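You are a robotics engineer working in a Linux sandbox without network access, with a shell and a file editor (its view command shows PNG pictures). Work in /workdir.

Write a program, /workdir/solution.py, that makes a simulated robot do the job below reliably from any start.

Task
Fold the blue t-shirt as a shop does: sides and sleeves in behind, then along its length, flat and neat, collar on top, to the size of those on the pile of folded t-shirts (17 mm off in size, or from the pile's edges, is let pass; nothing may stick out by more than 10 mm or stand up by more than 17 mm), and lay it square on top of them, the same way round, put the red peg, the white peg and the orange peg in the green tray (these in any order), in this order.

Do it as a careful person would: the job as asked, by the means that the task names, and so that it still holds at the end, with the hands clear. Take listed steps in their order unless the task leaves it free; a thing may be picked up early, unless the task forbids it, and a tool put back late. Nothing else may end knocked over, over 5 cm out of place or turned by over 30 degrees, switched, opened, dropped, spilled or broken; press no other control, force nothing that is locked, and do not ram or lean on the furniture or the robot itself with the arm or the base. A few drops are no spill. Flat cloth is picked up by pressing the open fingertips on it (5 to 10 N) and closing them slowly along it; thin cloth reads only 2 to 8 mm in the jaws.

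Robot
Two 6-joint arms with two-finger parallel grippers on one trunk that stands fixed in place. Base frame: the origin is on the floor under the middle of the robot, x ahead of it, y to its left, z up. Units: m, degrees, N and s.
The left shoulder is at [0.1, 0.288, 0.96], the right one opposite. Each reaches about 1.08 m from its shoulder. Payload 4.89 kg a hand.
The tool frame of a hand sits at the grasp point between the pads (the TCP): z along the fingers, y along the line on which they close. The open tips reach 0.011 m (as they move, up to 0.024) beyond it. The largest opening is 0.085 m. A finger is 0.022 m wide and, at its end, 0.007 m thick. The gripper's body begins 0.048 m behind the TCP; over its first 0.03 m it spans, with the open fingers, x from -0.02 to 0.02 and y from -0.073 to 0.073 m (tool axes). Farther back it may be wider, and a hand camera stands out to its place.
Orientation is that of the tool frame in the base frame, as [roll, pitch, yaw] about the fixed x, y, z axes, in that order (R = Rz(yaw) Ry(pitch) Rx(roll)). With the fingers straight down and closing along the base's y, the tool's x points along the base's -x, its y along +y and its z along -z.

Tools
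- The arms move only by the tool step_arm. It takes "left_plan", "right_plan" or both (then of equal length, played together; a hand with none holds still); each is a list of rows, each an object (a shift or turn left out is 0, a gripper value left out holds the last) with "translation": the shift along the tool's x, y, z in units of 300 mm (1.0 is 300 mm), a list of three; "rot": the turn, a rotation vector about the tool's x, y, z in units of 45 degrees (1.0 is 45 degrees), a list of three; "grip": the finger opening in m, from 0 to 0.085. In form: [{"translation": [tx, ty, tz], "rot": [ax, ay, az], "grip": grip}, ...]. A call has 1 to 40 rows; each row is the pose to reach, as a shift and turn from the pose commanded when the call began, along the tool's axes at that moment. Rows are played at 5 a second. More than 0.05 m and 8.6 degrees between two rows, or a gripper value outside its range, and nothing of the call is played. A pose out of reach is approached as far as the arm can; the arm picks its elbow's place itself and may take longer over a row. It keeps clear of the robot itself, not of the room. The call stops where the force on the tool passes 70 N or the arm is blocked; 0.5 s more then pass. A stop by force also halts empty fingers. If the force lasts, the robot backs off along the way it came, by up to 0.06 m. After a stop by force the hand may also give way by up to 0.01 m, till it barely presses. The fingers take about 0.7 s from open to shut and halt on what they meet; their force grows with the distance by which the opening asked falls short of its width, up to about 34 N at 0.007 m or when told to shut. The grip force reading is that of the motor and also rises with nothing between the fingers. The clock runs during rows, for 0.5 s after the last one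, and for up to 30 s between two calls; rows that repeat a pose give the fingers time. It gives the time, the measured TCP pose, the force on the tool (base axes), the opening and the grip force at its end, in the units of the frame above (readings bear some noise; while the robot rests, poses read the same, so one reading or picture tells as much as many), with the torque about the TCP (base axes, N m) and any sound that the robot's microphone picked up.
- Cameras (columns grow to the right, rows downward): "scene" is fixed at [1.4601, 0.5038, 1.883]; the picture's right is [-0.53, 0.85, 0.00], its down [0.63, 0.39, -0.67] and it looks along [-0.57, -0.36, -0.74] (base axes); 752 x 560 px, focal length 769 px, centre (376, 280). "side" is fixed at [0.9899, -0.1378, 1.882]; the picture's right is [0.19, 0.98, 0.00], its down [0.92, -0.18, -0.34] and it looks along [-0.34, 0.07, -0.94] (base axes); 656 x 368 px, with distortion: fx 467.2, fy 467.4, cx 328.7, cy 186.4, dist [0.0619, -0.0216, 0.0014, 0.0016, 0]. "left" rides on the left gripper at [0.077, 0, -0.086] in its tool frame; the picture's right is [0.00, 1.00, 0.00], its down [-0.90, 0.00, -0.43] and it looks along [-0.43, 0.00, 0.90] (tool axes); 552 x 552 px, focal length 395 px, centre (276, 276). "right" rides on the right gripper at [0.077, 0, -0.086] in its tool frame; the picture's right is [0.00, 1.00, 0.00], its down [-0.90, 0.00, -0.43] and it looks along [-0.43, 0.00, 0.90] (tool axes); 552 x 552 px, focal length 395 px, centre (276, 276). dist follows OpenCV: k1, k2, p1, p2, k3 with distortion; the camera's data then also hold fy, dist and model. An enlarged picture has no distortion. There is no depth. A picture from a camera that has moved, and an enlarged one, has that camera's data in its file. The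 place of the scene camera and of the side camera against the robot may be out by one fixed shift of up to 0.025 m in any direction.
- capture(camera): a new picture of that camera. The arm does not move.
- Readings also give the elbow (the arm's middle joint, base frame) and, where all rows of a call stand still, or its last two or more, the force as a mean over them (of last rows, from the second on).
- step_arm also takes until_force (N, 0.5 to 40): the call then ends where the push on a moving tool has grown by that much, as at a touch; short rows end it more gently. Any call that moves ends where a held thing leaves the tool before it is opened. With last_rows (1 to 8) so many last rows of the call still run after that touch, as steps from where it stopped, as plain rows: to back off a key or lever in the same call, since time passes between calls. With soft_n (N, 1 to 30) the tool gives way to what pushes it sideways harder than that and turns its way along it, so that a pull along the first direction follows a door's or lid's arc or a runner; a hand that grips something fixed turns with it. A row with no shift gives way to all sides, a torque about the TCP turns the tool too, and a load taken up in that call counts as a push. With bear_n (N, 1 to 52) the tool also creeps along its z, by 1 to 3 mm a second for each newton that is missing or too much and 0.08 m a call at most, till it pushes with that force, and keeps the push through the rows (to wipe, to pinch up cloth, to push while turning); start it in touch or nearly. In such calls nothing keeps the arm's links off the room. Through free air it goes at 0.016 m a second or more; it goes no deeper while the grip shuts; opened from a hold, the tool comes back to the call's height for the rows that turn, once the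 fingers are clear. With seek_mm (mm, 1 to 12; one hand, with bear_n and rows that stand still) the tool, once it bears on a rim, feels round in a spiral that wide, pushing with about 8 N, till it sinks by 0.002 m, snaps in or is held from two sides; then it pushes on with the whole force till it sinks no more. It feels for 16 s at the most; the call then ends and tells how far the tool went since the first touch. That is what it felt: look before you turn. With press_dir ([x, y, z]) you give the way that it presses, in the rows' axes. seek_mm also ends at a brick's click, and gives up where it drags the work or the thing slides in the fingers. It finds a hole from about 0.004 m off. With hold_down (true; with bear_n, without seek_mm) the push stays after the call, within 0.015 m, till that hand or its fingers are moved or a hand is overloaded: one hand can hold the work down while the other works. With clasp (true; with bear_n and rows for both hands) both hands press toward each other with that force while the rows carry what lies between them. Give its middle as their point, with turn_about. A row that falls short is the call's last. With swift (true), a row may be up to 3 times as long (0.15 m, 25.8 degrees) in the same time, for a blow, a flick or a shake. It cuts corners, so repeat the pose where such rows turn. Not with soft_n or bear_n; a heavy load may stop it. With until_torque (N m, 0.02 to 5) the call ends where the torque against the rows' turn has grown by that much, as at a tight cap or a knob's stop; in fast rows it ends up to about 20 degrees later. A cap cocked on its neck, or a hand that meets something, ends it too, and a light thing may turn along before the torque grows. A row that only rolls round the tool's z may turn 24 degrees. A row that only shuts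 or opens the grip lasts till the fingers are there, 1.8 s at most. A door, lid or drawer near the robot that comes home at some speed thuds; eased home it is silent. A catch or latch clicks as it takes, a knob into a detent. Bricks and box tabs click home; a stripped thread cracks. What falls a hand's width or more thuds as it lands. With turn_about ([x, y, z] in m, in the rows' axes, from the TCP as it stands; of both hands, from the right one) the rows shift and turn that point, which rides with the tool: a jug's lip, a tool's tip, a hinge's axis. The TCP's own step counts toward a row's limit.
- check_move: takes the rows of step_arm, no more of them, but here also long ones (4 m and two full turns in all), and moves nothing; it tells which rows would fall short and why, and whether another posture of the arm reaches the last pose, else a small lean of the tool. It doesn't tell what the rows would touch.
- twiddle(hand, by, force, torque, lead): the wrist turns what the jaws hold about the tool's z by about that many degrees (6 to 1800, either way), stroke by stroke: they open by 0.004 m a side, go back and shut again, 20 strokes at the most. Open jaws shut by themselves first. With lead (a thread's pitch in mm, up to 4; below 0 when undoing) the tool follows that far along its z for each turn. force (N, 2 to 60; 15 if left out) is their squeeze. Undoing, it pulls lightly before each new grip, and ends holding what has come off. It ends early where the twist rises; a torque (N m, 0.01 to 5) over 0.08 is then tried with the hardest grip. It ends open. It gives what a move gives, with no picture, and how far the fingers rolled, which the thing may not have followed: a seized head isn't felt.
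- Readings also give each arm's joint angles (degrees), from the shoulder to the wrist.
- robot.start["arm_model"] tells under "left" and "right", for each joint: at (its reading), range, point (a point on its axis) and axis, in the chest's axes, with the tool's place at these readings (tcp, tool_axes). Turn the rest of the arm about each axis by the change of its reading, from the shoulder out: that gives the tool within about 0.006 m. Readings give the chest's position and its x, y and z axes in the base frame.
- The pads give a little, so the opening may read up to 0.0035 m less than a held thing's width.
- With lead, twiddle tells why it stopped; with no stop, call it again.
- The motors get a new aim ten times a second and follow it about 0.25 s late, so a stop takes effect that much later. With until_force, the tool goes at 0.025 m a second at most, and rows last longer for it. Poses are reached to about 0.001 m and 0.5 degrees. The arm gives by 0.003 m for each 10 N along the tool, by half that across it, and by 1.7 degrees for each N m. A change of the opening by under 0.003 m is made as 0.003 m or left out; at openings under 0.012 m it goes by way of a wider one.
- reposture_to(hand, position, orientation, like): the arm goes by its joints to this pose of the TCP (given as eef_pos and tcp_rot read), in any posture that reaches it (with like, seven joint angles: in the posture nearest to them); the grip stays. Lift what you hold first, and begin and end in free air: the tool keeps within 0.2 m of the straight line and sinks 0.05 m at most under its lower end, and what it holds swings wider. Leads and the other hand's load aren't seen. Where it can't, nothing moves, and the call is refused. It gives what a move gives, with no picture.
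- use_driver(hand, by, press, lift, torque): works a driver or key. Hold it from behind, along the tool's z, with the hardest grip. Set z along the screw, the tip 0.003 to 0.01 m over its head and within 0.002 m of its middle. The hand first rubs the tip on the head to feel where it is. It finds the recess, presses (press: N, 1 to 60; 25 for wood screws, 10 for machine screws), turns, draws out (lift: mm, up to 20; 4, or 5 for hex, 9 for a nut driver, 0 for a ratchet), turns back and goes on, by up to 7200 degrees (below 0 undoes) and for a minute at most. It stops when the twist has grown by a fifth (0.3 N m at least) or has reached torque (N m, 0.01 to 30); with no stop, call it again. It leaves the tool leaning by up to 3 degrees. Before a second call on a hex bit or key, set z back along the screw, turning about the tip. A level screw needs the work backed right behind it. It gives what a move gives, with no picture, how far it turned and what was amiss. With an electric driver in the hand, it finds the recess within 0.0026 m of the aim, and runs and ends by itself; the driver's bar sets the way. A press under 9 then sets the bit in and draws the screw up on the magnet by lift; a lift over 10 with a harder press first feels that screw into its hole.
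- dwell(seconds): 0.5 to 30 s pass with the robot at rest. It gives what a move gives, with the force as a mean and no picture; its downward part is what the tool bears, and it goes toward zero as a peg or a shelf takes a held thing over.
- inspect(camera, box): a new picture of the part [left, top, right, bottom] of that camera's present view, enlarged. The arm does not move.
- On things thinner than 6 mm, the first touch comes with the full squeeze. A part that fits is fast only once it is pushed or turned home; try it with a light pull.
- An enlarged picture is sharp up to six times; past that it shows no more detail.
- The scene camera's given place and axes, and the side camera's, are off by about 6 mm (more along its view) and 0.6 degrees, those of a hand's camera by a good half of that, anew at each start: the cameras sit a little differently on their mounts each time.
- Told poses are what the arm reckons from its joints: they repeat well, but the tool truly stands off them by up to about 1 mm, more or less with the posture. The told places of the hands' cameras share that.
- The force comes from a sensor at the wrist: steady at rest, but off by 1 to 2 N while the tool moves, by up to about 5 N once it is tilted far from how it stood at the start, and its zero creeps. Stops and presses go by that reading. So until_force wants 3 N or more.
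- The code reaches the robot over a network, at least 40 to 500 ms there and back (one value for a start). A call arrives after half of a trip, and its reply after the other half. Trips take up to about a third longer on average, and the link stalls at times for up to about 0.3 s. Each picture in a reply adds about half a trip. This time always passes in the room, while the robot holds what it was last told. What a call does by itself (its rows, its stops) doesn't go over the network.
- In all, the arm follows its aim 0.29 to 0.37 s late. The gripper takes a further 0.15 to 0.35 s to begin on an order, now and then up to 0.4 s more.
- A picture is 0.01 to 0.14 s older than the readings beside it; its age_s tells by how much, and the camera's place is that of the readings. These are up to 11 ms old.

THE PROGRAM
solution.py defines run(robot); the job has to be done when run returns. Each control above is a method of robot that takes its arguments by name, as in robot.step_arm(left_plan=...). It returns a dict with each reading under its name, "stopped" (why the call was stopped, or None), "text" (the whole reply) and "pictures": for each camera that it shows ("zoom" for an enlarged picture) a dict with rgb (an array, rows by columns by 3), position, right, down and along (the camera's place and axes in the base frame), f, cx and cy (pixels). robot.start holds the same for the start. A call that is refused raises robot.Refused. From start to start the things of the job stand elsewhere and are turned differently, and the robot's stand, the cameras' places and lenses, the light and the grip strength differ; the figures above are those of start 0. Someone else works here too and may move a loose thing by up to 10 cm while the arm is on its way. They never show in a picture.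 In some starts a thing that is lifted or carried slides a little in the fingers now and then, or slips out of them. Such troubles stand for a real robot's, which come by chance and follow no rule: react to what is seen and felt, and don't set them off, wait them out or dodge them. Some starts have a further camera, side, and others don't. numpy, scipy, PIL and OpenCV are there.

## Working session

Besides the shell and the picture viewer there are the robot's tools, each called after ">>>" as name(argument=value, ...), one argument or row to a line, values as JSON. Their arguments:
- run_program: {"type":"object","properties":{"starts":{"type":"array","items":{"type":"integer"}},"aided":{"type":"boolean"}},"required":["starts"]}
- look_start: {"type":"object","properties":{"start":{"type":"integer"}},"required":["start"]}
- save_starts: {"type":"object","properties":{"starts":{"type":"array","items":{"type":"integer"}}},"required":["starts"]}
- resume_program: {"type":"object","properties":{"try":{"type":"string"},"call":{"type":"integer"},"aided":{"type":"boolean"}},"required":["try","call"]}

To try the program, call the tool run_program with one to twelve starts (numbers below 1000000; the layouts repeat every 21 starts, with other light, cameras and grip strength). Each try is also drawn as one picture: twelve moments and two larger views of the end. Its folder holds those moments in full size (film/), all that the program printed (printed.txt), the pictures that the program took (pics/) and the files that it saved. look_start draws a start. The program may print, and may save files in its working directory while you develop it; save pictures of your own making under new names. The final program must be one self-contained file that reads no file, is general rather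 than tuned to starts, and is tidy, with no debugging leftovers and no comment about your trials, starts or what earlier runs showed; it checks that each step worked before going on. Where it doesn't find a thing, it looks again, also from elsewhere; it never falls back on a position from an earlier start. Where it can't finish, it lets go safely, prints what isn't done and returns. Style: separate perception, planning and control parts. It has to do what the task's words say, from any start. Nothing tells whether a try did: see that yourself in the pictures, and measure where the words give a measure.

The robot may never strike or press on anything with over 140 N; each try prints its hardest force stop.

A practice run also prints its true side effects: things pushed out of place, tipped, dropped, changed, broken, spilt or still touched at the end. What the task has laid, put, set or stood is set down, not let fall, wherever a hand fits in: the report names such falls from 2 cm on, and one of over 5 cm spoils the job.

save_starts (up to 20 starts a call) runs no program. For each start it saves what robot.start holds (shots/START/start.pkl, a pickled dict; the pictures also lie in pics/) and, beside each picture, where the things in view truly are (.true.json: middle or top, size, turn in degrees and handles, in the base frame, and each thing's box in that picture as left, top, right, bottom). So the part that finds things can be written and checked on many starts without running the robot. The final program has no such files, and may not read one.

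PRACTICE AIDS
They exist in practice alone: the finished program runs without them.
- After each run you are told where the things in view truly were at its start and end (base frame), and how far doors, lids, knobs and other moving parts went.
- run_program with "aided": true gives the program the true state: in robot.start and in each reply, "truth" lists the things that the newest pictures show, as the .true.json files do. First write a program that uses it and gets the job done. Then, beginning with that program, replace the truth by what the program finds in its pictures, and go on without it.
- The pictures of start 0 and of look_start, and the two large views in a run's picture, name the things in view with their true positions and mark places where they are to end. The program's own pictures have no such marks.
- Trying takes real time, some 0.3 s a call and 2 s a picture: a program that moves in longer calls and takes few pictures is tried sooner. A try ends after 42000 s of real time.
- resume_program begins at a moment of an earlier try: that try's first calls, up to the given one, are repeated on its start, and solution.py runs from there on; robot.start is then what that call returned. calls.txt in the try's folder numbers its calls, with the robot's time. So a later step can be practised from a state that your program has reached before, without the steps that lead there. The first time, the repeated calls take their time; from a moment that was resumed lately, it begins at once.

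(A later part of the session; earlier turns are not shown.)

```bash
cd /workdir && cat src/f_shirt.py
```

```text
# ---------------------------------------------------------------------------
# The job: the t-shirt
# ---------------------------------------------------------------------------

FOLDED_WIDTH, FOLDED_LENGTH, STRIP_LENGTH = 0.177, 0.225, 0.43
FIRST_FOLD, PACKET_SIZE = 0.092, (0.184, 0.224)
CUFF_HOLD, CUFF_SHORT, CORNER_SHORT = np.array([-0.018, 0.0]), np.array([0.03, -0.018]), np.array([0.032, 0.0])
COLLAR_HOLD, COLLAR_GOAL = 0.042, 0.395
PULL = ((-0.125, 0.075, 10), (-0.05, 0.11, 15), (0.02, 0.09, 20), (0.06, 0.065, 25), (0.1, 0.03, 30))
ROUNDS, SLACK = 14, 0.014


class Handling:
    """The moves that take hold of the t-shirt, carry it and let it go."""

    def __init__(self, table):
        self.table, self.arms = table, table.arms
        self.z, self.edge = table.z, table.edge
        self.xy = table.basket.origin

    def holders(self):
        return [hand for hand in HANDS if self.arms.holds(hand)]

    def see(self, height=0.004, distance=0.58, hand=None):
        """The t-shirt where it was last, or wherever it is on the table."""
        table = self.table
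        for attempt in range(4):
            view = table.view(hand or nearer_hand(self.xy), self.xy, self.z + height, distance)
            plan = Plan([view], self.xy, self.z + height, 0.75 * distance, 0.002 if distance > 0.45 else 0.0015)
            cloth = Cloth(plan, table.top.gap(plan.xy) < 0.03)
            if plan.area(cloth.mask) > 0.008:
                if cloth.whole or attempt:
                    return cloth
                self.xy, distance = cloth.points.mean(0), max(distance, 0.5)
            else:
                plan = table.overview(table.balanced(table.scan(0.66 + 0.06 * attempt)))
                found = find_patch(plan, is_blue(plan.rgb) & (table.top.gap(plan.xy) < 0))
                self.xy, hand = self.xy if found is None else found, None
        raise Trouble("the t-shirt was not found")

    def pinch(self, poses, opening=0.04):
        """Presses the open fingertips on the cloth and closes them."""
        arms = self.arms
        self.table.send({hand: shifted(q, z=0.06) for hand, q in poses.items()}, dict.fromkeys(poses, opening))
        free = {hand: arms.force(hand)[2] for hand in poses}
        steps = dict.fromkeys(poses, 0.005 * arms.lower({hand: shifted(q, z=0.004) for hand, q in poses.items()}, 12))
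        for _ in range(8):
            arms.play({hand: [shifted(arms.q[hand], z=-step)] for hand, step in steps.items()})
            pressed = {hand: arms.force(hand)[2] - free[hand] for hand in poses}
            steps = {hand: 0.003 if force < 1.2 else (7 - force) * ARM_GIVE
                     for hand, force in pressed.items() if not 4.5 < force < 11}
            if not steps:
                break
        arms.grip(dict.fromkeys(poses, 0))
        if len(self.holders()) < len(poses):
            arms.lift(poses, 0.05, dict.fromkeys(poses, opening))
            raise Trouble("the t-shirt was not pinched")

    def carry(self, ways, pace=QUICK, rest=0):
        """Moves hands that hold the cloth."""
        arrived = self.arms.move(ways, pace, gentle=True, rest=rest)
        if not all(self.arms.holds(hand) for hand in ways):
            raise Trouble("the t-shirt slipped out of the fingers")
        if not arrived:
            raise Trouble(f"a move with the t-shirt was stopped: {self.arms.reply['stopped']}")

    def let_go(self, hands):
        """Opens the hands and draws them back and up."""
        arms = self.arms
        arms.play({hand: [shifted(arms.q[hand], z=0.004)] * 3 for hand in hands}, dict.fromkeys(hands, 0.028))
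        arms.move({hand: shifted(arms.q[hand], -0.05 * axes(arms.q[hand])[:2, 2], 0.03) for hand in hands}, STEADY)

    def smooth_off(self, onward, height, length=0.06, opening=0.025):
        """Lets go and strokes the freed edge flat, with the fingertips at that height."""
        arms = self.arms
        arms.play({hand: [shifted(arms.q[hand], z=0.003)] * 3 for hand in HANDS}, dict.fromkeys(HANDS, opening))
        ways = {}
        for hand in HANDS:
            q = arms.q[hand]
            lean = q[4:] - 0.7 * onward * (q[4:] @ onward)
            ways[hand] = [tips_at(q[:2] + way * onward, self.z + z, q[3], lean, opening)
                          for way, z in ((0.025, height), (length, height), (length + 0.01, height + 0.03))]
        arms.move(ways, SLOW)

    def put_down(self):
        """Lays down on the table whatever part of the t-shirt is held."""
        holders = sorted(self.holders(), key=lambda hand: self.arms.q[hand][2])
        if len(holders) == 2:
            self.let_go([holders.pop(0)])
        self.table.send({})
        for hand in holders:
            y, height = self.table.free_spot()[1], min(self.arms.q[hand][2], self.z + 0.3)
            self.arms.move({hand: [hang_pose(hand, [self.edge + 0.3, y, height]),
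                                   hang_pose(hand, [self.edge + 0.14, y, self.z + 0.06])]}, STEADY)
            self.let_go([hand])
            self.xy = np.array([self.edge + 0.2, y])


class Spreading(Handling):
    """The moves that bring the t-shirt to lie open along the table's near edge."""

    def __init__(self, table):
        super().__init__(table)
        self.wing = 1 if table.top.high()[1] > 0.47 else -1
        self.setbacks, self.bearings = 0, itertools.cycle((20, -20, 50, -50))

    def on_table(self, y, half):
        return np.clip(y, self.table.tray.high()[1] + half, self.table.top.high()[1] - half)

    def sheet_y(self, collar_side):
        """Where the open t-shirt is laid, so that both hands reach both of its ends."""
        return self.on_table(0.09 * self.wing - 0.02 * collar_side, 0.25)

    def diagonal_y(self, collar_side):
        return self.on_table(0.06 * collar_side, 0.29)

    def make_room(self):
        table = self.table
        table.park_pegs((min(self.diagonal_y(-1) - 0.28, self.sheet_y(1) - 0.24),
                         max(self.diagonal_y(1) + 0.28, self.sheet_y(-1) + 0.24)), self.wing)
        excess = table.pile.high()[1] - (self.sheet_y(1) - 0.25)
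        if excess > 0:
            table.move_pile(table.pile.moved([max(table.pile.origin[0], table.tray.high()[0] + 0.17),
                                              table.pile.origin[1] - excess - 0.02]))

    def basket_in_way(self):
        basket = self.table.basket
        return basket.low()[1] < self.diagonal_y(1) + 0.25 and basket.origin[0] < self.edge + 0.45

    def clear_basket(self):
        table = self.table
        y = table.basket.origin[1]
        y = min(y + 0.15, max(y, 0.35), table.top.high()[1] - 0.11)
        table.move_basket(table.basket.moved([min(self.edge + 0.565, 1.185), y], 0))

    def spread(self):
        """Takes the t-shirt one step nearer to lying open and face up; gives it once it does."""
        if self.holders():
            return self.hang_out(self.holders()[0], 0)
        self.arms.robot.tag = 'state'  #dev
        cloth = self.see()
        if self.table.basket.gap(cloth.points.mean(0)) < 0.03:
            self.take_from_basket()
        elif self.basket_in_way():
            self.clear_basket()
        elif self.setbacks < 2 and (holds := cloth.far_side()):
            if cloth.is_open() and cloth.shows_print():
                return cloth
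            self.lay_by_side(cloth, holds, 0.33, 0.39)
        else:
            holder = self.take_tip(cloth)
            self.hang_out(holder, SIDE[holder])
        return None

    def take_from_basket(self):
        """Lifts the t-shirt out and passes it to the right hand by its lowest tip, which is a corner of the hem."""
        arms, hand = self.arms, "left"
        for depth in (0.057, 0.04, 0.025):
            self.arms.robot.tag = 'basket'  #dev
            middle = self.see(0.05, 0.42, hand).points.mean(0)
            grasp = within_reach(hand, hang_pose(hand, np.r_[middle, self.z + depth], 22))
            self.table.send({hand: shifted(grasp, z=0.07)}, {hand: 0.04})
            arms.lower({hand: grasp})
            arms.grip({hand: 0})
            arms.lift([hand], 0.1)
            if arms.holds(hand):
                break
        self.carry({hand: hang_pose(hand, np.r_[middle - [0.04, 0], self.z + 0.48])})
        self.catch_lowest(hand, 0.38)
        self.carry(swing(arms.q[hand][:3], arms.q["right"][:3], hand, [self.edge + 0.17, -0.02, self.z + 0.5], 120))
        self.let_go([hand])
        self.hang_out("right", 1)

    def take_tip(self, cloth):
        """Lifts the t-shirt by the farthest tip that a hand reaches; gives the hand."""
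        first = next(self.bearings)
        for direction in (first, -first, 90, -90, 180):
            end, inward = cloth.tip(unit(direction))
            point = end + 0.016 * unit(inward)
            hand = nearer_hand(point)
            if norm(point - SHOULDER[hand][:2]) < 1.01 and self.table.basket.gap(point) > 0.05:
                self.pinch({hand: pinch_pose(hand, point, self.z, inward + 90, outward(hand, point), 0.04)})
                self.carry({hand: hang_pose(hand, np.r_[point - 0.05 * unit(direction), self.z + 0.3])})
                return hand
        raise Trouble("no tip of the t-shirt is within reach")

    def hang_out(self, holder, collar_side):
        """Takes the lowest tip of the hanging t-shirt, too, and lays it down between the two hands."""
        self.table.send({})
        if self.basket_in_way() and holder == "right":
            y = min(self.table.basket.origin[1] - 0.4, -0.1)
            self.carry({holder: hang_pose(holder, [self.edge + 0.14, y, self.z + 0.63])})
            self.clear_basket()
            self.table.send({})
        self.catch_lowest(holder, 0.5)
        y = self.diagonal_y(collar_side)
        self.carry(swing(self.arms.q[holder][:3], self.arms.q[OTHER[holder]][:3], holder,
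                         [self.edge + 0.22, y, self.z + 0.4], 90))
        half = self.stretch(0.16) - 0.004
        snap(self.arms, 'dhang')  #dev
        self.lay(y, half, 0.29, False)

    def catch_lowest(self, holder, length):
        """Lets the t-shirt hang from one hand and takes its lowest tip with the other."""
        arms, hand = self.arms, OTHER[holder]
        axis = np.array([self.edge + 0.14, np.clip(self.diagonal_y(0), -0.04, 0.06)])
        self.xy, top, aim = axis + [0.06, 0], self.z + 0.13 + length, np.r_[axis, self.z + 0.13]
        unseen = misses = 0
        arms.robot.tag = 'hang'  #dev
        while unseen + 2 * misses < 10:
            self.carry({holder: hang_pose(holder, np.r_[axis, top])}, rest=3)
            views = []
            for turn in ((42, -5), (-10, 35), (55, 12))[unseen % 3]:
                arms.move({hand: side_look_pose(hand, aim, turn)}, grip={hand: OPEN}, rest=2)
                views.append(arms.look(hand))
            found = lowest_point(views)
            log('   lowest', found)  #dev
            if found is None or not 0.08 < found[0][2] - self.z < 0.21:
                unseen += 1
                top += aim[2] - found[0][2] if found else -0.08 * (unseen % 3 == 2)
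                aim[:2] = (axis + found[0][:2]) / 2 if found else aim[:2]
                continue
            grasp = catch_pose(hand, *found, misses)
            before = shifted(grasp, -0.09 * unit(grasp[3]))
            if arms.move({hand: before}, grip={hand: 0.05 + 0.02 * (misses > 0)}) and arms.move({hand: grasp}, SLOW):
                arms.grip({hand: 0})
                if arms.holds(hand) and (arms.opening(hand) > 0.0019 or misses > 2):
                    return
            arms.grip({hand: 0.05})
            arms.move({hand: before}, STEADY)
            misses += 1
        self.put_down()
        raise Trouble("the lowest tip of the t-shirt was not caught")

    def stretch(self, most):
        """Draws the hands apart till the cloth is taut; gives half their distance."""
        arms = self.arms
        arms.move({hand: shifted(arms.q[hand], [0, SIDE[hand] * most / 2]) for hand in HANDS}, CREEP, until_force=3)
        log('   span', norm(arms.q["left"][:3] - arms.q["right"][:3]))  #dev
        return norm(arms.q["left"][:3] - arms.q["right"][:3]) / 2

    def lay(self, y, half, drop, edgewise):
        """Lays the hanging sheet down towards the robot and lets go."""
        end = self.edge + (0.045 if edgewise else 0.065)
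        leans = np.linspace(30, 38, 7) if edgewise else np.linspace(45, 20, 7)
        stations = [pair(end + z + 0.015, y, self.z + z, half, lean, edgewise)
                    for z, lean in zip(np.linspace(drop, 0.04, 6), leans)]
        self.xy = np.array([self.edge + 0.2, y])
        self.carry({hand: shifted(q, [0.005, 0], 0.03) for hand, q in stations[0].items()}, rest=2)
        self.carry(through(*stations, pair(end, y, self.z + 0.016, half, leans[-1], edgewise)), (0.06, 15))
        self.let_go(HANDS)

    def lay_by_side(self, cloth, holds, span, drop):
        """Lifts the t-shirt by two places along its far side and lays it down on its other face."""
        y = self.sheet_y(cloth.collar_side())
        self.pinch({hand: pinch_pose(hand, point, self.z, cloth.frame.angle + 90, 70 * SIDE[hand], 0.04)
                    for hand, point in by_side(holds).items()})
        lifted = {hand: shifted(self.arms.q[hand], [-0.03, -SIDE[hand] * 0.005], 0.15) for hand in HANDS}
        self.carry(through(lifted, pair(self.edge + 0.2, y, self.z + drop + 0.06, span / 2, 30, True)))
        half = self.stretch(0.1) - 0.003
        snap(self.arms, 'sidehang')  #dev
        self.lay(y, half, drop, True)


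class Folding(Spreading):
    """The folds, each of which gives the t-shirt as it then lies, and the move onto the pile."""

    def fold_first_side(self, cloth):
        """Lifts the face-up t-shirt by the far fold line and lays it face down, the flap on top."""
        corner = cloth.hem_corner()
        holds = cloth.frame.place([[FIRST_FOLD, 0.04], corner - [Cut.HEM[0] - FIRST_FOLD, 0.016]])
        self.lay_by_side(cloth, holds, corner[1] - 0.07, 0.33)
        self.arms.robot.tag = 'one'  #dev
        cloth = self.see(distance=0.52)
        if cloth.fit(SPREAD) < 0.5 or not cloth.is_open() or cloth.shows_print():
            raise Trouble("the t-shirt did not land flat")
        near = cloth.side(-1, np.linspace(0.06, 0.38, 5))
        log('   near', near, 'corner', cloth.hem_corner())  #dev
        if np.abs(near + FIRST_FOLD).max() > 0.016:
            raise Trouble("the first side is not folded straight")
        return cloth

    def fold_second_side(self, cloth):
        """Turns the far side over by its cuff and its hem corner."""
        frame, downs = cloth.frame, np.linspace(0.06, 0.38, 5)
        near = np.polyfit(downs, cloth.side(-1, downs), 1)
        holds = [(cloth.hem_corner() - [0.012, 0.022], CORNER_SHORT),
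                 (frame.local(cloth.tip(frame.across)[0]) + CUFF_HOLD, CUFF_SHORT)]
        log('   cuff', holds[1][0])  #dev
        poses, ways = {}, {}
        for hand, (point, short) in zip(HANDS, holds[::-cloth.collar_side()]):
            q = poses[hand] = pinch_pose(hand, frame.place(point), self.z, frame.angle + 90, 70 * SIDE[hand], 0.035)
            end = [2 * (np.polyval(near, point[1]) + FOLDED_WIDTH) - point[0], point[1]] + short
            yaw = 90 * SIDE[hand] + np.clip(wrap(2 * frame.angle - q[3] - 90, 180), -35, 35)
            ways[hand] = arc(q, frame.place(end), self.z + 0.02, yaw, 40 * frame.across)
        self.pinch(poses, 0.035)
        self.carry(ways, STEADY)
        self.smooth_off(-frame.across, 0.01)
        self.arms.robot.tag = 'strip'  #dev
        return self.see_folded(Box(frame.place([0, Cut.HEM[1] / 2]), frame.angle, [FOLDED_WIDTH, STRIP_LENGTH]), 0.008)

    def see_folded(self, box, height):
        """The folded t-shirt, which should lie about in that box; Trouble if it has another shape."""
        self.xy = box.origin
        cloth = self.see(height, 0.27 + 0.4 * box.size[1])
        if cloth.fit_folded(box.angle) > SLACK or np.abs(cloth.frame.size - box.size).max() > SLACK:
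            raise Trouble("the t-shirt is not folded to size")
        return cloth

    def end_poses(self, cloth, down, height, opening, far):
        """A near and a far hand on the corners of one end of the folded t-shirt."""
        box = cloth.frame
        level = np.clip(down, 0.06 - box.size[1] / 2, box.size[1] / 2 - 0.02)
        corners = box.place([[cloth.side(sign, [level])[0] - sign * 0.025, down] for sign in (1, -1)])
        inner, outer = sorted(corners, key=lambda point: point[0])
        q = pinch_pose(far, outer, self.z + height, box.angle, 0, opening)
        return {far: q, OTHER[far]: pinch_pose(OTHER[far], inner, self.z + height, box.angle, 0, opening,
                                               SPLAY + int(norm(q[4:])), 20)}

    def fold_length(self, cloth):
        """Brings the collar over to the hem, which leaves the front on top."""
        box, far = cloth.frame, "left" if self.wing > 0 else "right"
        poses = self.end_poses(cloth, COLLAR_HOLD - box.size[1] / 2, 0.001, 0.045, far)
        self.pinch(poses, 0.045)
        self.carry(in_line({hand: arc(q, q[:2] + (COLLAR_GOAL - COLLAR_HOLD) * box.down, self.z + 0.03, q[3],
                                      (hand != far) * SPLAY * unit(q[3]) - 35 * box.down)
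                            for hand, q in poses.items()}, far), *COLLAR_PACE)
        self.smooth_off(box.down, 0.018, 0.07)
        self.arms.robot.tag = 'front'  #dev
        return self.see_folded(Box(box.place([0, 0.095]), box.angle + 180, PACKET_SIZE), 0.014)

    def humps(self, box, z):
        """The highest place on the folded t-shirt, its height above z, and by how much it stands out."""
        hand = nearer_hand(box.origin)
        q, views = look_pose(hand, [*box.origin, z + 0.02], 0.36, 0), []
        for aside in (-0.05, 0.05):
            self.table.send({hand: shifted(q, [-0.02, aside])}, {hand: OPEN})
            self.arms.robot.tag = 'st'  #dev
            views.append(self.arms.look(hand))
        places, heights = relief(views, Box(box.place([0, 0.006]), box.angle, box.size - [0.008, 0.035]), z)
        top = np.percentile(heights, 99.5)
        places = places[heights >= top]
        log('   relief', np.percentile(heights, [10, 50, 90, 99.5, 100]))  #dev
        return places[np.argmin(np.linalg.norm(places - np.median(places, 0), axis=1))], top, top - np.median(heights)

    def flatten(self, box, z, most):
        """Pats down what stands up."""
        for _ in range(4):
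            place, _, rise = self.humps(box, z)
            if rise < most:
                return
            log('   pat', box.local(place))  #dev
            hand = nearer_hand(place)
            q = pinch_pose(hand, place, z + 0.006, 90, 0, 0.02)
            self.table.send({hand: shifted(q, z=0.05)}, {hand: 0.02})
            self.arms.move({hand: q}, SLOW)
            self.arms.play({hand: [self.arms.q[hand]] * 8}, bear_n=10)
            self.arms.lift([hand], 0.05)

    def beside_pile(self, cloth):
        """Brings the folded t-shirt and the pile end to end, the same way round, where both hands reach them."""
        table = self.table
        y = max(table.tray.high()[1] + 0.295, -0.05)
        goal = cloth.frame.moved([self.edge + 0.13, y + FOLDED_LENGTH / 2], 270)
        self.arms.robot.tag = 'packet'  #dev
        for _ in range(3):
            if norm(cloth.frame.origin - goal.origin) < 0.01 and abs(wrap(cloth.frame.angle - goal.angle)) < 4:
                break
            table.drag([cloth.frame, goal], 0.012, 4)
            cloth = self.see_folded(goal, 0.014)
        self.flatten(cloth.frame, self.z, 0.0105)
        table.move_pile(table.pile.moved(cloth.frame.place([0, FOLDED_LENGTH / 2 + 0.15]), cloth.frame.angle))
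        self.arms.robot.tag = 'packet'  #dev
        return self.see_folded(cloth.frame, 0.014)

    def pull_onto_pile(self, cloth):
        """Takes the folded t-shirt by its fold and draws it onto the pile, lifted enough to leave that in place."""
        box, pile = cloth.frame, self.table.pile
        far = nearer_hand(pile.place([0, -0.02]))
        poses = self.end_poses(cloth, box.size[1] / 2 - 0.012, 0.002, 0.05, far)
        stations = [{hand: pose(pile.place([box.local(q[:2])[0], down]), self.z + PILE_HEIGHT + z,
                                q[3] + wrap(pile.angle - box.angle), q[4:] - lean * pile.down)
                     for hand, q in poses.items()} for down, z, lean in PULL]
        self.pinch(poses, 0.05)
        lifted = {hand: shifted(self.arms.q[hand], z=0.06) for hand in HANDS}
        self.carry(in_line(through(lifted, *stations), far), (0.03, 6))
        self.table.topped = True
        self.smooth_off(pile.down, PILE_HEIGHT + 0.02, 0.04)

    def check_stack(self):
        pile = self.table.pile
        self.flatten(pile, self.z + PILE_HEIGHT, 0.015)
        self.arms.robot.tag = 'pile'  #dev
        box = self.see_folded(pile, PILE_HEIGHT + 0.014).frame
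        log('   off', pile.local(box.origin), wrap(box.angle - pile.angle))  #dev
        if np.abs(pile.local(box.corners()) - pile.local(pile.corners())).max() > 0.017:
            raise Trouble("the t-shirt does not lie square on the pile")

    def fold(self):
        """Folds the t-shirt and lays it on the pile, going back as far as needed where a step fails."""
        self.make_room()
        for _ in range(ROUNDS):
            try:
                cloth = self.spread()
                if cloth:
                    packet = self.fold_length(self.fold_second_side(self.fold_first_side(cloth)))
                    break
                self.setbacks = 0
            except Trouble as trouble:
                log('TROUBLE', trouble)  #dev
                snap(self.arms, 'trouble')  #dev
                self.setbacks += 1
                if len(self.holders()) == 2:
                    self.put_down()
        else:
            raise Trouble("the t-shirt could not be folded")
        self.pull_onto_pile(self.beside_pile(packet))
        self.check_stack()


COLLAR_PACE = (STEADY,)
```

```bash
cd /workdir && cat src/a_geo.py src/b_see.py
```

```text
"""Folds a t-shirt onto a pile of folded ones and puts three pegs into a tray."""
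import heapq
import itertools

import cv2
import numpy as np
from scipy import ndimage, optimize
from scipy.spatial.transform import Rotation


class Trouble(Exception):
    """A step did not work."""


# ---------------------------------------------------------------------------
# Geometry and arm model
#
# A pose is [x, y, z, yaw, lean_x, lean_y], placed at the ends of the pads.  At
# yaw 0 and no lean the fingers point down and close along y, with the camera
# towards the robot.  The lean is the level direction in which the fingers are
# swung, times the angle.
# ---------------------------------------------------------------------------

HANDS = ("left", "right")
OTHER = {"left": "right", "right": "left"}
SIDE = {"left": 1, "right": -1}
SHOULDER = {hand: np.array([0.06, 0.42 * SIDE[hand], 0.96]) for hand in HANDS}
PAD_END = 0.02
WRIST_OFFSET, WRIST_LINK, TOOL_LENGTH, ARM_LENGTH = 0.134, 0.1, 0.242 + PAD_END, 0.812
CAMERA_PLACE = np.array([0.077, 0.0, -0.086 - PAD_END])
SIGHT_PITCH = 12
DOWN = np.diag([-1.0, 1.0, -1.0])


def wrap(angle, period=360):
    return (angle + period / 2) % period - period / 2


def unit(angle):
    return np.array([np.cos(np.radians(angle)), np.sin(np.radians(angle))])


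def heading(vector):
    return np.degrees(np.arctan2(vector[1], vector[0]))


def norm(vector):
    return float(np.linalg.norm(vector))


def turned(vector):
    """The rotation matrix of a rotation vector in degrees."""
    return cv2.Rodrigues(np.radians(np.asarray(vector, float)))[0]


def angle_between(first, second):
    return np.degrees(np.arccos(np.clip((np.sum(first * second) - 1) / 2, -1, 1)))


def pose(xy, z, yaw, lean=(0, 0)):
    return np.array([xy[0], xy[1], z, yaw, lean[0], lean[1]], float)


def shifted(q, xy=(0, 0), z=0.0):
    return q + pose(xy, z, 0)


def at_height(q, z):
    return pose(q, z, q[3], q[4:])


def axes(q):
    return turned([q[5], -q[4], 0]) @ turned([0, 0, q[3]]) @ DOWN


def tcp(q):
    return q[:3] - PAD_END * axes(q)[:, 2]


def pose_from_axes(place, matrix, yaw_near):
    fingers = matrix[:, 2]
    lean = np.degrees(np.arccos(np.clip(-fingers[2], -1, 1))) * unit(heading(fingers))
    upright = turned([-lean[1], lean[0], 0]) @ matrix @ DOWN
    return pose(place, place[2], yaw_near + wrap(heading(upright[:, 0]) - yaw_near), lean)


def outward(hand, point):
    return heading(np.asarray(point[:2]) - SHOULDER[hand][:2])


def reachable(hand, q, margin=0.0):
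    matrix = axes(q)
    wrist = q[:3] - TOOL_LENGTH * matrix[:, 2] - SHOULDER[hand]
    offset = -SIDE[hand] * WRIST_OFFSET
    pan = np.arctan2(wrist[1], wrist[0]) - np.arcsin(np.clip(offset / norm(wrist[:2]), -1, 1))
    normal = np.array([-np.sin(pan), np.cos(pan), 0])
    link = np.cross(matrix[:, 2], normal)
    bend = norm(link)
    link /= bend
    roll = np.degrees(np.arctan2(matrix[:, 1] @ link, -matrix[:, 0] @ link))
    stretch = norm(wrist - WRIST_LINK * link - offset * normal)
    return 0.25 < stretch < ARM_LENGTH - margin and abs(roll) < 172 and bend > 0.34


def within_reach(hand, q):
    """The pose, leant outward as far as the arm needs to get there, or else drawn in."""
    away = unit(outward(hand, q))
    needed = 70 * away - q[4:]

    def eased(share):
        return q + pose(-0.2 * max(share - 1, 0) * away, 0, 0, min(share, 1) * needed)

    if reachable(hand, q):
        return q
    low, high = 0.0, next((share for share in np.arange(0.1, 2, 0.1) if reachable(hand, eased(share))), 0.0)
    for _ in range(5):
        middle = (low + high) / 2
        low, high = (low, middle) if reachable(hand, eased(middle)) else (middle, high)
    return eased(high)


def tip_length(opening):
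    """How far the fingertips reach beyond the TCP."""
    return np.interp(opening, [0, 0.012, 0.025, 0.04, 0.055, 0.07, 0.085],
                     [0.0237, 0.0242, 0.0237, 0.0223, 0.0198, 0.0159, 0.0108])


def tips_at(xy, z, yaw, lean=(0, 0), opening=0.0):
    """The pose with the middle of the fingertips over xy and their lowest edge at z."""
    q = pose(xy, z, yaw, lean)
    matrix = axes(q)
    q[:3] -= (tip_length(opening) - PAD_END) * matrix[:, 2]
    q[2] += 0.011 * abs(matrix[2, 0]) + (opening / 2 + 0.007) * abs(matrix[2, 1])
    return q


def look_pose(hand, target, distance, yaw):
    """The pose from which the camera sees the target clear of the fingers, as steeply as the arm allows."""
    away = unit(outward(hand, target))
    for angle in range(0, 60, 2):
        swing = turned(angle * np.array([away[1], -away[0], 0]))
        matrix = swing @ axes(pose((0, 0), 0, yaw, -SIGHT_PITCH * unit(yaw)))
        place = np.asarray(target) + distance * swing[:, 2] - matrix @ CAMERA_PLACE
        q = pose_from_axes(place, matrix, yaw)
        if reachable(hand, q, 0.01):
            break
    return q


# ---------------------------------------------------------------------------
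# Perception: pictures and outlines
# ---------------------------------------------------------------------------

WOOD_TINT = np.array([0.22, -0.65])


class View:
    """A hand camera's picture with its place in the base frame."""

    def __init__(self, picture, gains=1.0):
        self.rgb = np.clip(picture["rgb"] * gains, 0, 255).astype(np.uint8)
        self.place = np.array(picture["position"])
        self.axes = np.array([picture["right"], picture["down"], picture["along"]])
        self.focal = picture["f"]
        self.centre = np.array([picture["cx"], picture["cy"]])

    def project(self, points):
        local = (np.asarray(points) - self.place) @ self.axes.T
        return self.centre + self.focal * local[..., :2] / np.maximum(local[..., 2:], 1e-6)

    def pixels(self):
        return np.dstack(np.indices(self.rgb.shape[:2])[::-1])

    def rays(self, pixels):
        flat = (np.asarray(pixels, float) - self.centre) / self.focal
        return np.concatenate([flat, np.ones_like(flat[..., :1])], -1) @ self.axes

    def on_plane(self, pixels, z):
        rays = self.rays(pixels)
        return (self.place + rays * (z - self.place[2]) / rays[..., 2:])[..., :2]

    def clear(self):
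        """The pixels that the open fingers leave free."""
        across, down = np.moveaxis((self.pixels() - self.centre) / self.focal, -1, 0)
        return ~((np.abs(across) > 0.3) & (down > 0.12)) & (down < 0.66)


class Plan:
    """Views redrawn from above on a level plane; rows run along x, columns along y."""

    def __init__(self, views, centre, z, half=0.36, step=0.002):
        self.z, self.step = z, step
        self.corner = np.asarray(centre[:2]) - half
        shape = tuple((2 * np.ones(2) * half / step).astype(int))
        self.xy = self.corner + step * np.moveaxis(np.indices(shape), 0, -1)
        self.rgb, nearest = np.zeros(shape + (3,), np.uint8), np.full(shape, np.inf)
        for view in views:
            pixels = view.project(np.dstack([self.xy, np.full(shape, z)])).clip(-9, 9999).astype(np.float32)
            seen = cv2.remap(view.clear().astype(np.uint8), pixels, None, cv2.INTER_NEAREST) > 0
            distance = np.where(seen, np.linalg.norm(self.xy - view.place[:2], axis=-1), np.inf)
            better = distance < nearest
            self.rgb[better] = cv2.remap(view.rgb, pixels, None, cv2.INTER_LINEAR,
                                         borderMode=cv2.BORDER_REPLICATE)[better]
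            nearest[better] = distance[better]
        self.seen = np.isfinite(nearest)

    def sample(self, layer, points):
        cells = (np.asarray(points) - self.corner) / self.step
        return ndimage.map_coordinates(layer.astype(np.float32), np.moveaxis(cells, -1, 0), order=1, mode="nearest")

    def distance(self, mask):
        """Signed distance from the mask's outline, positive outside."""
        outside, inside = ndimage.distance_transform_edt(~mask), ndimage.distance_transform_edt(mask)
        return self.step * np.where(mask, 0.5 - inside, outside - 0.5)

    def area(self, mask):
        return mask.sum() * self.step ** 2

    def tidied(self, mask, operation, radius):
        width = 2 * max(1, round(radius / self.step)) + 1
        disc = cv2.getStructuringElement(cv2.MORPH_ELLIPSE, (width, width))
        return cv2.morphologyEx(mask.astype(np.uint8), operation, disc) > 0


def channels(rgb):
    return np.moveaxis(cv2.GaussianBlur(rgb, (0, 0), 0.7).astype(np.float32), -1, 0)


def tints(rgb):
    """Redness and blueness against green, measured from those of wood, and the brightness; all logarithms."""
    red, green, blue = np.log(channels(rgb) + 2)
    return red - green - WOOD_TINT[0], blue - green - WOOD_TINT[1], green


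def white_balance(pictures):
    """The gains that give the table top its usual tint in the pictures of one camera."""
    samples = np.vstack([np.dstack(tints(picture["rgb"])[:2])[::4, ::4].reshape(-1, 2) for picture in pictures])
    cast = np.zeros(2)
    for width in (0.2, 0.15, 0.12, 0.1, 0.08, 0.08, 0.08):
        weights = np.exp(-np.sum(((samples - cast) / width) ** 2, axis=1)) + 1e-12
        cast = weights @ samples / weights.sum()
    return np.exp([-cast[0], 0, -cast[1]])


def largest(mask):
    labels, count = ndimage.label(mask)
    if count == 0:
        return mask
    return labels == 1 + np.argmax(np.bincount(labels.ravel())[1:])


def is_blue(rgb):
    red, green, blue = channels(rgb)
    return (blue > 1.25 * red + 4) & (blue > 1.03 * green + 2)


def colour_mask(plan, colour):
    """Orange is told from wood by its hue, which a sheen does not change."""
    redness, blueness, light = tints(plan.rgb)
    wood = plan.seen & (np.hypot(redness, blueness) < 0.15)
    light = light - np.median(light[wood] if wood.any() else light)
    red, green, blue = channels(plan.rgb)
    hue, strong = (green - blue) / np.maximum(red - blue, 1), red - blue > 0.4 * red + 4
    clipped = red > 0.96 * red.max()
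    return plan.seen & {
        "wood": (np.abs(redness) < 0.15) & (redness + blueness < 0.14) & (blueness > -0.4) & (light > -1.2),
        "red": (redness > 0.55) & (blueness > -0.3),
        "orange": strong & (hue > 0.23) & (hue < np.where(clipped, 0.6, 0.48)) & (light > -1),
        "green": (redness < -0.3) & (blueness < 0.5),
        "white": (blueness > 0.3) & (np.abs(redness + 0.18) < 0.2) & (light > -0.1)}[colour]


class Frame:
    """Axes on the table: an origin, the heading of `down`, and the side to which `across` points."""

    def __init__(self, origin, angle, side=1):
        self.origin, self.angle, self.side = np.asarray(origin[:2], float), angle, side
        self.down, self.across = unit(angle), side * unit(angle + 90)

    def place(self, points):
        return self.origin + np.asarray(points) @ np.array([self.across, self.down])

    def local(self, points):
        return (np.asarray(points) - self.origin) @ np.array([self.across, self.down]).T


class Box(Frame):
    """A rectangle lying level: its middle, the heading of its length, and [width, length]."""

    def __init__(self, centre, angle, size):
        super().__init__(centre, angle)
        self.size = np.asarray(size, float)

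    @classmethod
    def around(cls, points):
        centre, size, angle = cv2.minAreaRect(np.float32(points) * 1000)
        angle += 90 * (size[1] > size[0])
        return cls(np.array(centre) / 1000, wrap(angle, 180), np.sort(size) / 1000)

    def moved(self, centre, angle=None):
        return Box(centre, self.angle if angle is None else angle, self.size)

    def corners(self):
        return self.place(np.array([[1, -1], [1, 1], [-1, 1], [-1, -1]]) * self.size / 2)

    def gap(self, points):
        """How far points lie outside; negative inside."""
        beyond = np.abs(self.local(points)) - self.size / 2
        return np.linalg.norm(np.maximum(beyond, 0), axis=-1) + np.minimum(beyond.max(-1), 0)

    def low(self):
        return self.corners().min(0)

    def high(self):
        return self.corners().max(0)


def outline(corners, side=1, spacing=0.006):
    """Points along a line of corners, with their outward normals; side -1 mirrors them."""
    points, normals = [], []
    for start, end in zip(np.array(corners[:-1]), np.array(corners[1:])):
        count = max(1, round(norm(end - start) / spacing))
        along = (end - start) / norm(end - start)
        points += [start + (end - start) * (k + 0.5) / count for k in range(count)]
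        normals += [(along[1], -along[0])] * count
    return np.hstack([points, normals]) * [side, 1, side, 1]


def mirrored(half):
    return np.vstack([outline(half), outline(half, -1)])


def match_outline(plan, layer, model, sides, angles, margin):
    """The frame in which the layer is most raised just inside the model outline, and by how much."""
    nearest_seen = ndimage.distance_transform_edt(~plan.seen, return_distances=False, return_indices=True)
    coarse = cv2.GaussianBlur(layer.astype(np.float32)[tuple(nearest_seen)], (0, 0), margin / 2 / plan.step)[::2, ::2]
    step, middle = 2 * plan.step, model[:, :2].mean(0)
    radius = int((np.linalg.norm(model[:, :2] - middle, axis=1).max() + margin) / step) + 2
    best = (None, -np.inf)
    for side in sides:
        for angle in angles:
            frame = Frame((0, 0), angle, side)
            kernel = np.zeros((2 * radius + 1,) * 2, np.float32)
            for sign in (1, -1):
                cells = frame.place(model[:, :2] - middle - sign * margin * model[:, 2:]) / step
                np.add.at(kernel, tuple(np.round(cells).astype(int).T + radius), sign / len(model))
            score = cv2.filter2D(coarse, -1, kernel, borderType=cv2.BORDER_REPLICATE)
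            cell = np.array(np.unravel_index(np.argmax(score), score.shape))
            if score.max() > best[1]:
                best = (Frame(plan.corner + step * cell - frame.place(middle), angle, side), score.max())
    return best


def fit_outline(plan, mask, model, sides=(1,), angles=range(0, 360, 4)):
    """The frame in which the model outline best follows the mask's, and the share of it that does."""
    frame, distance = match_outline(plan, mask, model, sides, angles, 0.008)[0], plan.distance(mask)

    def adjusted(change):
        return Frame(frame.origin + change[:2], frame.angle + 300 * change[2], frame.side)

    def misses(change):
        return plan.sample(distance, adjusted(change - 1).place(model[:, :2]))

    change = optimize.least_squares(misses, np.ones(3), loss="cauchy", f_scale=0.004, x_scale=0.01, diff_step=5e-4).x
    return adjusted(change - 1), float(np.mean(np.abs(misses(change)) < 0.008))


# ---------------------------------------------------------------------------
# Perception: the table and the rigid things on it
# ---------------------------------------------------------------------------

PEG_SIZE, PEG_HEIGHT = (0.019, 0.096), 0.016
TRAY_SIZE, TRAY_HEIGHT = (0.11, 0.15), 0.035
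PILE_SIZE, PILE_HEIGHT = (0.189, 0.229), 0.042
BASKET_SIZE, BASKET_HEIGHT = (0.24, 0.29), 0.07


def find_table(plan):
    """The table top, whose edges run along x and y."""
    wood = colour_mask(plan, "wood") - 0.35 * plan.seen - 0.05
    spans = [slice(None), slice(None)]
    for axis in (1, 0, 1, 0):
        sums = np.r_[0, np.cumsum(np.moveaxis(wood, axis, 0)[:, spans[1 - axis]].sum(1))]
        end = np.argmax(sums - np.minimum.accumulate(sums))
        spans[axis] = slice(np.argmin(sums[:end + 1]), end)
    low, high = (plan.corner + plan.step * (np.array([getattr(span, end) for span in spans]) - 0.5)
                 for end in ("start", "stop"))
    return Box((low + high) / 2, 90, high - low)


def find_patch(plan, mask):
    """The middle of the mask's largest patch, or None if it is no more than a speck."""
    mask = largest(plan.tidied(plan.tidied(mask, cv2.MORPH_OPEN, 0.004), cv2.MORPH_CLOSE, 0.02))
    return plan.xy[mask].mean(0) if plan.area(mask) > 0.006 else None


def find_box(plan, mask, size, slack):
    """The patch of the mask that is nearest to a rectangle of that size, and how far off it is in slacks."""
    labels, _ = ndimage.label(ndimage.binary_fill_holes(mask))
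    best = (None, 1.0)
    for label in 1 + np.flatnonzero(np.bincount(labels.ravel())[1:] * plan.step ** 2 > 0.3 * np.prod(size)):
        box = Box.around(plan.xy[labels == label])
        miss = norm((box.size - size) / slack)
        if miss < best[1]:
            best = (box, miss)
    return best


def find_tray(plan, allowed):
    return find_box(plan, plan.tidied(colour_mask(plan, "green") & allowed, cv2.MORPH_CLOSE, 0.005), TRAY_SIZE, 0.04)


def find_peg(plan, allowed, colour):
    mask = plan.tidied(colour_mask(plan, colour) & allowed, cv2.MORPH_CLOSE, 0.004)
    return find_box(plan, plan.tidied(mask, cv2.MORPH_OPEN, 0.002), PEG_SIZE, np.array([0.016, 0.03]))


def find_pile(plan, allowed, angles=range(0, 360, 4)):
    """The bare pile; the box's `down` points away from the collar."""
    mask = ndimage.binary_fill_holes(largest(plan.tidied(colour_mask(plan, "red") & allowed, cv2.MORPH_CLOSE, 0.004)))
    if plan.area(mask) < 0.4 * np.prod(PILE_SIZE):
        return None, 1.0
    half = [(0, 0.013), (0.052, 0), (0.089, 0.016), (0.089, 0.216), (0, 0.216)]
    frame, share = fit_outline(plan, mask, mirrored(half), (1,), angles)
    box = Box(frame.place([0, 0.103]), frame.angle % 360, PILE_SIZE)
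    return (box if share > 0.6 else None), 1 - share


def find_stack(plan, allowed, angle):
    """The pile with the blue t-shirt on it, turned about that way."""
    mask = plan.tidied((colour_mask(plan, "red") | is_blue(plan.rgb)) & allowed, cv2.MORPH_CLOSE, 0.004)
    mask = largest(plan.tidied(ndimage.binary_fill_holes(mask), cv2.MORPH_OPEN, 0.012))
    if plan.area(mask) < 0.5 * np.prod(PILE_SIZE):
        return None, 1.0
    box = Box.around(plan.xy[mask])
    miss = norm(box.size - PILE_SIZE) / 0.09
    return (Box(box.origin, angle + wrap(box.angle - angle, 90), PILE_SIZE) if miss < 1 else None), miss


def find_basket(plan, allowed):
    """The basket, which is redder and rougher than the table."""
    redness, _, light = tints(plan.rgb)
    blur = 0.003 / plan.step
    roughness = ndimage.gaussian_filter(np.abs(light - ndimage.gaussian_filter(light, blur)), blur)
    wicker = (np.clip(redness, 0, 0.15) + np.clip(3 * roughness, 0, 0.15)) * allowed
    width, length = BASKET_SIZE
    half = [(0, 0), (width / 2 - 0.015, 0), (width / 2, 0.015), (width / 2, length - 0.015),
            (width / 2 - 0.015, length), (0, length)]
    frame, contrast = match_outline(plan, wicker, mirrored(half), (1,), range(-90, 90, 2), 0.006)
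    return (Box(frame.place([0, length / 2]), frame.angle, BASKET_SIZE) if contrast > 0.07 else None), 1 - contrast


# ---------------------------------------------------------------------------
# Perception: the t-shirt
# ---------------------------------------------------------------------------

class Cut:
    """The outline of one half of the t-shirt as (across, down) from the middle of its top."""
    NECK = np.array([0.0, 0.015])
    COLLAR = np.array([0.055, 0.0])
    SHOULDER = np.array([0.132, 0.045])
    CUFF_TOP = np.array([0.245, 0.115])
    CUFF_LOW = np.array([0.19, 0.195])
    ARMPIT = np.array([0.155, 0.178])
    HEM = np.array([0.155, 0.42])
    HEM_MIDDLE = np.array([0.0, 0.42])
    HALF = [NECK, COLLAR, SHOULDER, CUFF_TOP, CUFF_LOW, ARMPIT, HEM, HEM_MIDDLE]


NECK_LINE = outline(Cut.HALF[:2] + [(0.09, 0.02)], -1)
SPREAD = np.vstack([outline(Cut.HALF), NECK_LINE, outline([(0.09, Cut.HEM[1]), Cut.HEM_MIDDLE], -1)])
TOP = np.vstack([outline(Cut.HALF[:4] + [(Cut.CUFF_TOP + Cut.CUFF_LOW) / 2]), NECK_LINE])
BOTTOM = outline([(Cut.HEM[0], 0.33), Cut.HEM, (-0.12, Cut.HEM[1])])


class Cloth:
    """The t-shirt as it lies in a plan."""

    def __init__(self, plan, allowed):
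        self.plan, self.frame, self.model = plan, None, None
        self.blue = plan.tidied(is_blue(plan.rgb) & plan.seen & allowed, cv2.MORPH_OPEN, 0.002)
        self.mask = ndimage.binary_fill_holes(largest(self.blue))
        self.points = plan.xy[self.mask]
        self.whole = not (ndimage.binary_dilation(self.mask, iterations=3) & ~ndimage.binary_erosion(plan.seen)).any()

    def fit(self, model, sides=(1, -1), angles=range(0, 360, 4)):
        """Fits the frame to a model outline; gives the share of it that the cloth follows."""
        self.model = model
        self.frame, share = fit_outline(self.plan, self.mask, model, sides, angles)
        log('   fit', self.frame.origin, round(self.frame.angle, 1), self.frame.side, round(share, 2))  #dev
        return share

    def fit_folded(self, angle):
        """Fits the frame, a box, to the folded t-shirt, which lies about that way; gives how far its edges stray."""
        box = Box.around(self.points)
        box.angle, half = angle + wrap(box.angle - angle, 90), box.size[1] / 2
        for _ in range(2):
            self.frame = frame = box.moved(box.origin)
            downs = np.linspace(0.04 - half, half - 0.02, 7)
            sides = np.array([self.side(sign, downs) for sign in (1, -1)])
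            tips = np.array([self.edge([across, 0], [0, -1], 0.02)[1] for across in (0.055, -0.055)])
            ends = np.array([self.edge([across, 0], [0, 1])[1] for across in (0.068, -0.068)])
            slope, half = np.polyfit(downs, sides.mean(0), 1)[0], (ends.mean() - tips.mean()) / 2
            box = Box(frame.place([sides.mean(), tips.mean() + half]), frame.angle + np.degrees(slope),
                      [np.mean(sides[0] - sides[1]), 2 * half])
        self.frame = box
        log('   folded', box.origin, round(box.angle, 1), box.size, 'sides', sides[0], sides[1], tips, ends)  #dev
        return max(np.abs(edge - edge.mean()).max() for edge in (*sides, tips, ends))

    def tip(self, direction):
        """The end of the cloth that reaches farthest that way, and the heading from it into the cloth."""
        reach = self.points @ direction
        distance = np.linalg.norm(self.points - self.points[np.argmax(reach)], axis=1)
        end = self.points[(reach > reach.max() - 0.004) & (distance < 0.015)].mean(0)
        near = self.points[np.linalg.norm(self.points - end, axis=1) < 0.035]
        return end, heading(near.mean(0) - end)

    def edge(self, through, direction, width=0.012):
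        """Where a line leaves the cloth; all in the fitted frame."""
        direction = np.asarray(direction) / norm(direction)
        local = self.frame.local(self.points) - through
        band = local[np.abs(local @ [direction[1], -direction[0]]) < width] @ direction
        if len(band) < 20:
            raise Trouble("the t-shirt does not lie as expected")
        return through + direction * (np.sort(band)[-int(width / self.plan.step)] + self.plan.step / 2)

    def side(self, sign, downs):
        """How far across the cloth's edge lies on that side, at each distance down."""
        return np.array([self.edge([0, down], [sign, 0])[0] for down in downs])

    def hem_corner(self):
        hem = self.edge([0.11, 0.3], [0, 1])[1]
        return np.array([self.side(1, [hem - 0.025])[0], hem])

    def corner_near(self, point, radius):
        """The sharpest corner of the cloth near a point, the way from it into the cloth, and its angle."""
        rim = self.plan.xy[self.mask & ~ndimage.binary_erosion(self.mask)]
        rim = rim[np.linalg.norm(rim - point, axis=1) < radius]
        if len(rim) == 0:
            return point, 0.0, 360.0
        around = np.linalg.norm(self.points - rim[:, None], axis=-1) < 0.035
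        best = np.argmin(around.sum(1))
        share = self.plan.area(around[best]) / (np.pi * 0.035 ** 2)
        return rim[best], heading(self.points[around[best]].mean(0) - rim[best]), 360 * share

    def far_side(self):
        """The places at which to hold the far side: its shoulder and its hem corner; None if no side lies free.

        The frame is fitted to the whole side, or else to its top or its bottom.
        """
        inner = self.plan.xy[self.plan.tidied(self.mask, cv2.MORPH_ERODE, 0.008)]
        for (model, least), side in itertools.product(((SPREAD, 0.62), (TOP, 0.8), (BOTTOM, 0.92)), (1, -1)):
            if self.fit(model, (side,), angles_near(-90 * side, 69)) > least:
                distances = np.linalg.norm(inner - self.frame.place(Cut.SHOULDER + [-0.004, 0.014]), axis=1)
                shoulder = inner[np.argmin(distances)]
                corner, inward, angle = self.corner_near(self.frame.place(Cut.HEM), 0.12)
                log('   side', round(distances.min(), 3), round(angle), round(norm(corner - shoulder), 3))  #dev
                if distances.min() < 0.035 and angle < 118 and 0.3 < norm(corner - shoulder) < 0.41:
                    return [shoulder, corner + 0.016 * unit(inward)]
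        return None

    def collar_side(self):
        return -1 if self.frame.down[1] > 0 else 1

    def is_open(self):
        """Whether the fitted side lies whole and away from the robot, with its hem corner in place."""
        covered = self.plan.sample(self.mask, [self.frame.place(Cut.HEM - 0.012)])[0] > 0.5
        return self.model is SPREAD and self.frame.across[0] > 0.8 and covered and norm(self.hem_corner() - Cut.HEM) < 0.03

    def shows_print(self):
        inner = self.plan.tidied(self.mask, cv2.MORPH_ERODE, 0.01)
        light = self.plan.rgb.max(-1)
        printed = inner & ~self.blue & (light > 0.7 * np.median(light[self.mask]))
        return self.plan.area(self.plan.tidied(printed, cv2.MORPH_OPEN, 0.002)) > 0.0005


def angles_near(angle, spread=30):
    return np.arange(angle - spread, angle + spread + 1, 3)


def hanging_mask(view):
    """The t-shirt in a view from the side, where shade and light from the table may turn it grey."""
    red, green, blue = channels(cv2.GaussianBlur(view.rgb, (0, 0), 1.2))
    grey = (green < 0.5 * np.percentile(green, 75)) & (blue + 3 > 0.8 * np.maximum(red, green))
    sure = ndimage.binary_opening(is_blue(view.rgb) & view.clear(), iterations=2)
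    likely = ndimage.binary_opening((sure | grey) & view.clear(), iterations=3)
    seed = sure & largest(likely & ndimage.binary_dilation(sure, iterations=12))
    return ndimage.binary_fill_holes(ndimage.binary_dilation(seed, iterations=90, mask=likely))


def lowest_point(views):
    """The lowest tip of the hanging t-shirt and the level way from it into the cloth above; None if it is not seen.

    The lowest plane through both cameras that touches the cloth does so at the same point in both pictures.
    """
    masks = [hanging_mask(view) for view in views]
    if min(mask.sum() for mask in masks) < 500:
        return None
    base = views[1].place - views[0].place
    ahead = np.cross(base, [0, 0, 1])
    up = np.cross(ahead, base)
    sights = []
    for view, mask in zip(views, masks):
        rays = view.rays(view.pixels()[mask])
        sights.append(rays[np.argsort(rays @ up / np.abs(rays @ ahead))[:12]].mean(0))
    depths = np.linalg.lstsq(np.stack([sights[0], -sights[1]], 1), base, rcond=None)[0]
    first, second = (view.place + depth * sight for view, depth, sight in zip(views, depths, sights))
    if norm(first - second) > 0.012 or not 0.12 < depths.min() <= depths.max() < 0.55:
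        return None
    tip, span = (first + second) / 2, np.arange(-0.04, 0.041, 0.002)
    offsets = np.stack(np.meshgrid(span, span, [0.02]), -1).reshape(-1, 3)
    offsets = offsets[np.linalg.norm(offsets, axis=1) < 0.045]
    for view, mask in zip(views, masks):
        offsets = offsets[ndimage.map_coordinates(mask, view.project(tip + offsets).T[::-1], order=0)]
    return tip, offsets[:, :2].sum(0) / max(len(offsets), 1)


def relief(views, box, z):
    """Places inside a box, and how high the cloth lies there above z, by matching its grain in two views."""
    heights, costs = np.arange(-0.005, 0.06, 0.001), []
    for height in heights:
        grains = []
        for view in views:
            plan = Plan([view], box.origin, z + height, 0.15, 0.001)
            light = np.log(plan.rgb.sum(-1, dtype=np.float32) + 10)
            grain = cv2.GaussianBlur(light, (0, 0), 0.8) - cv2.GaussianBlur(light, (0, 0), 4)
            grains.append(grain / np.sqrt(cv2.GaussianBlur(grain ** 2, (0, 0), 5) + 1e-5))
        costs.append(cv2.GaussianBlur((grains[0] - grains[1]) ** 2, (0, 0), 5)[::3, ::3])
    places = plan.xy[::3, ::3]
    inside = box.gap(places) < -0.012
    return places[inside], ndimage.median_filter(heights[np.argmin(costs, 0)], 5)[inside]
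```

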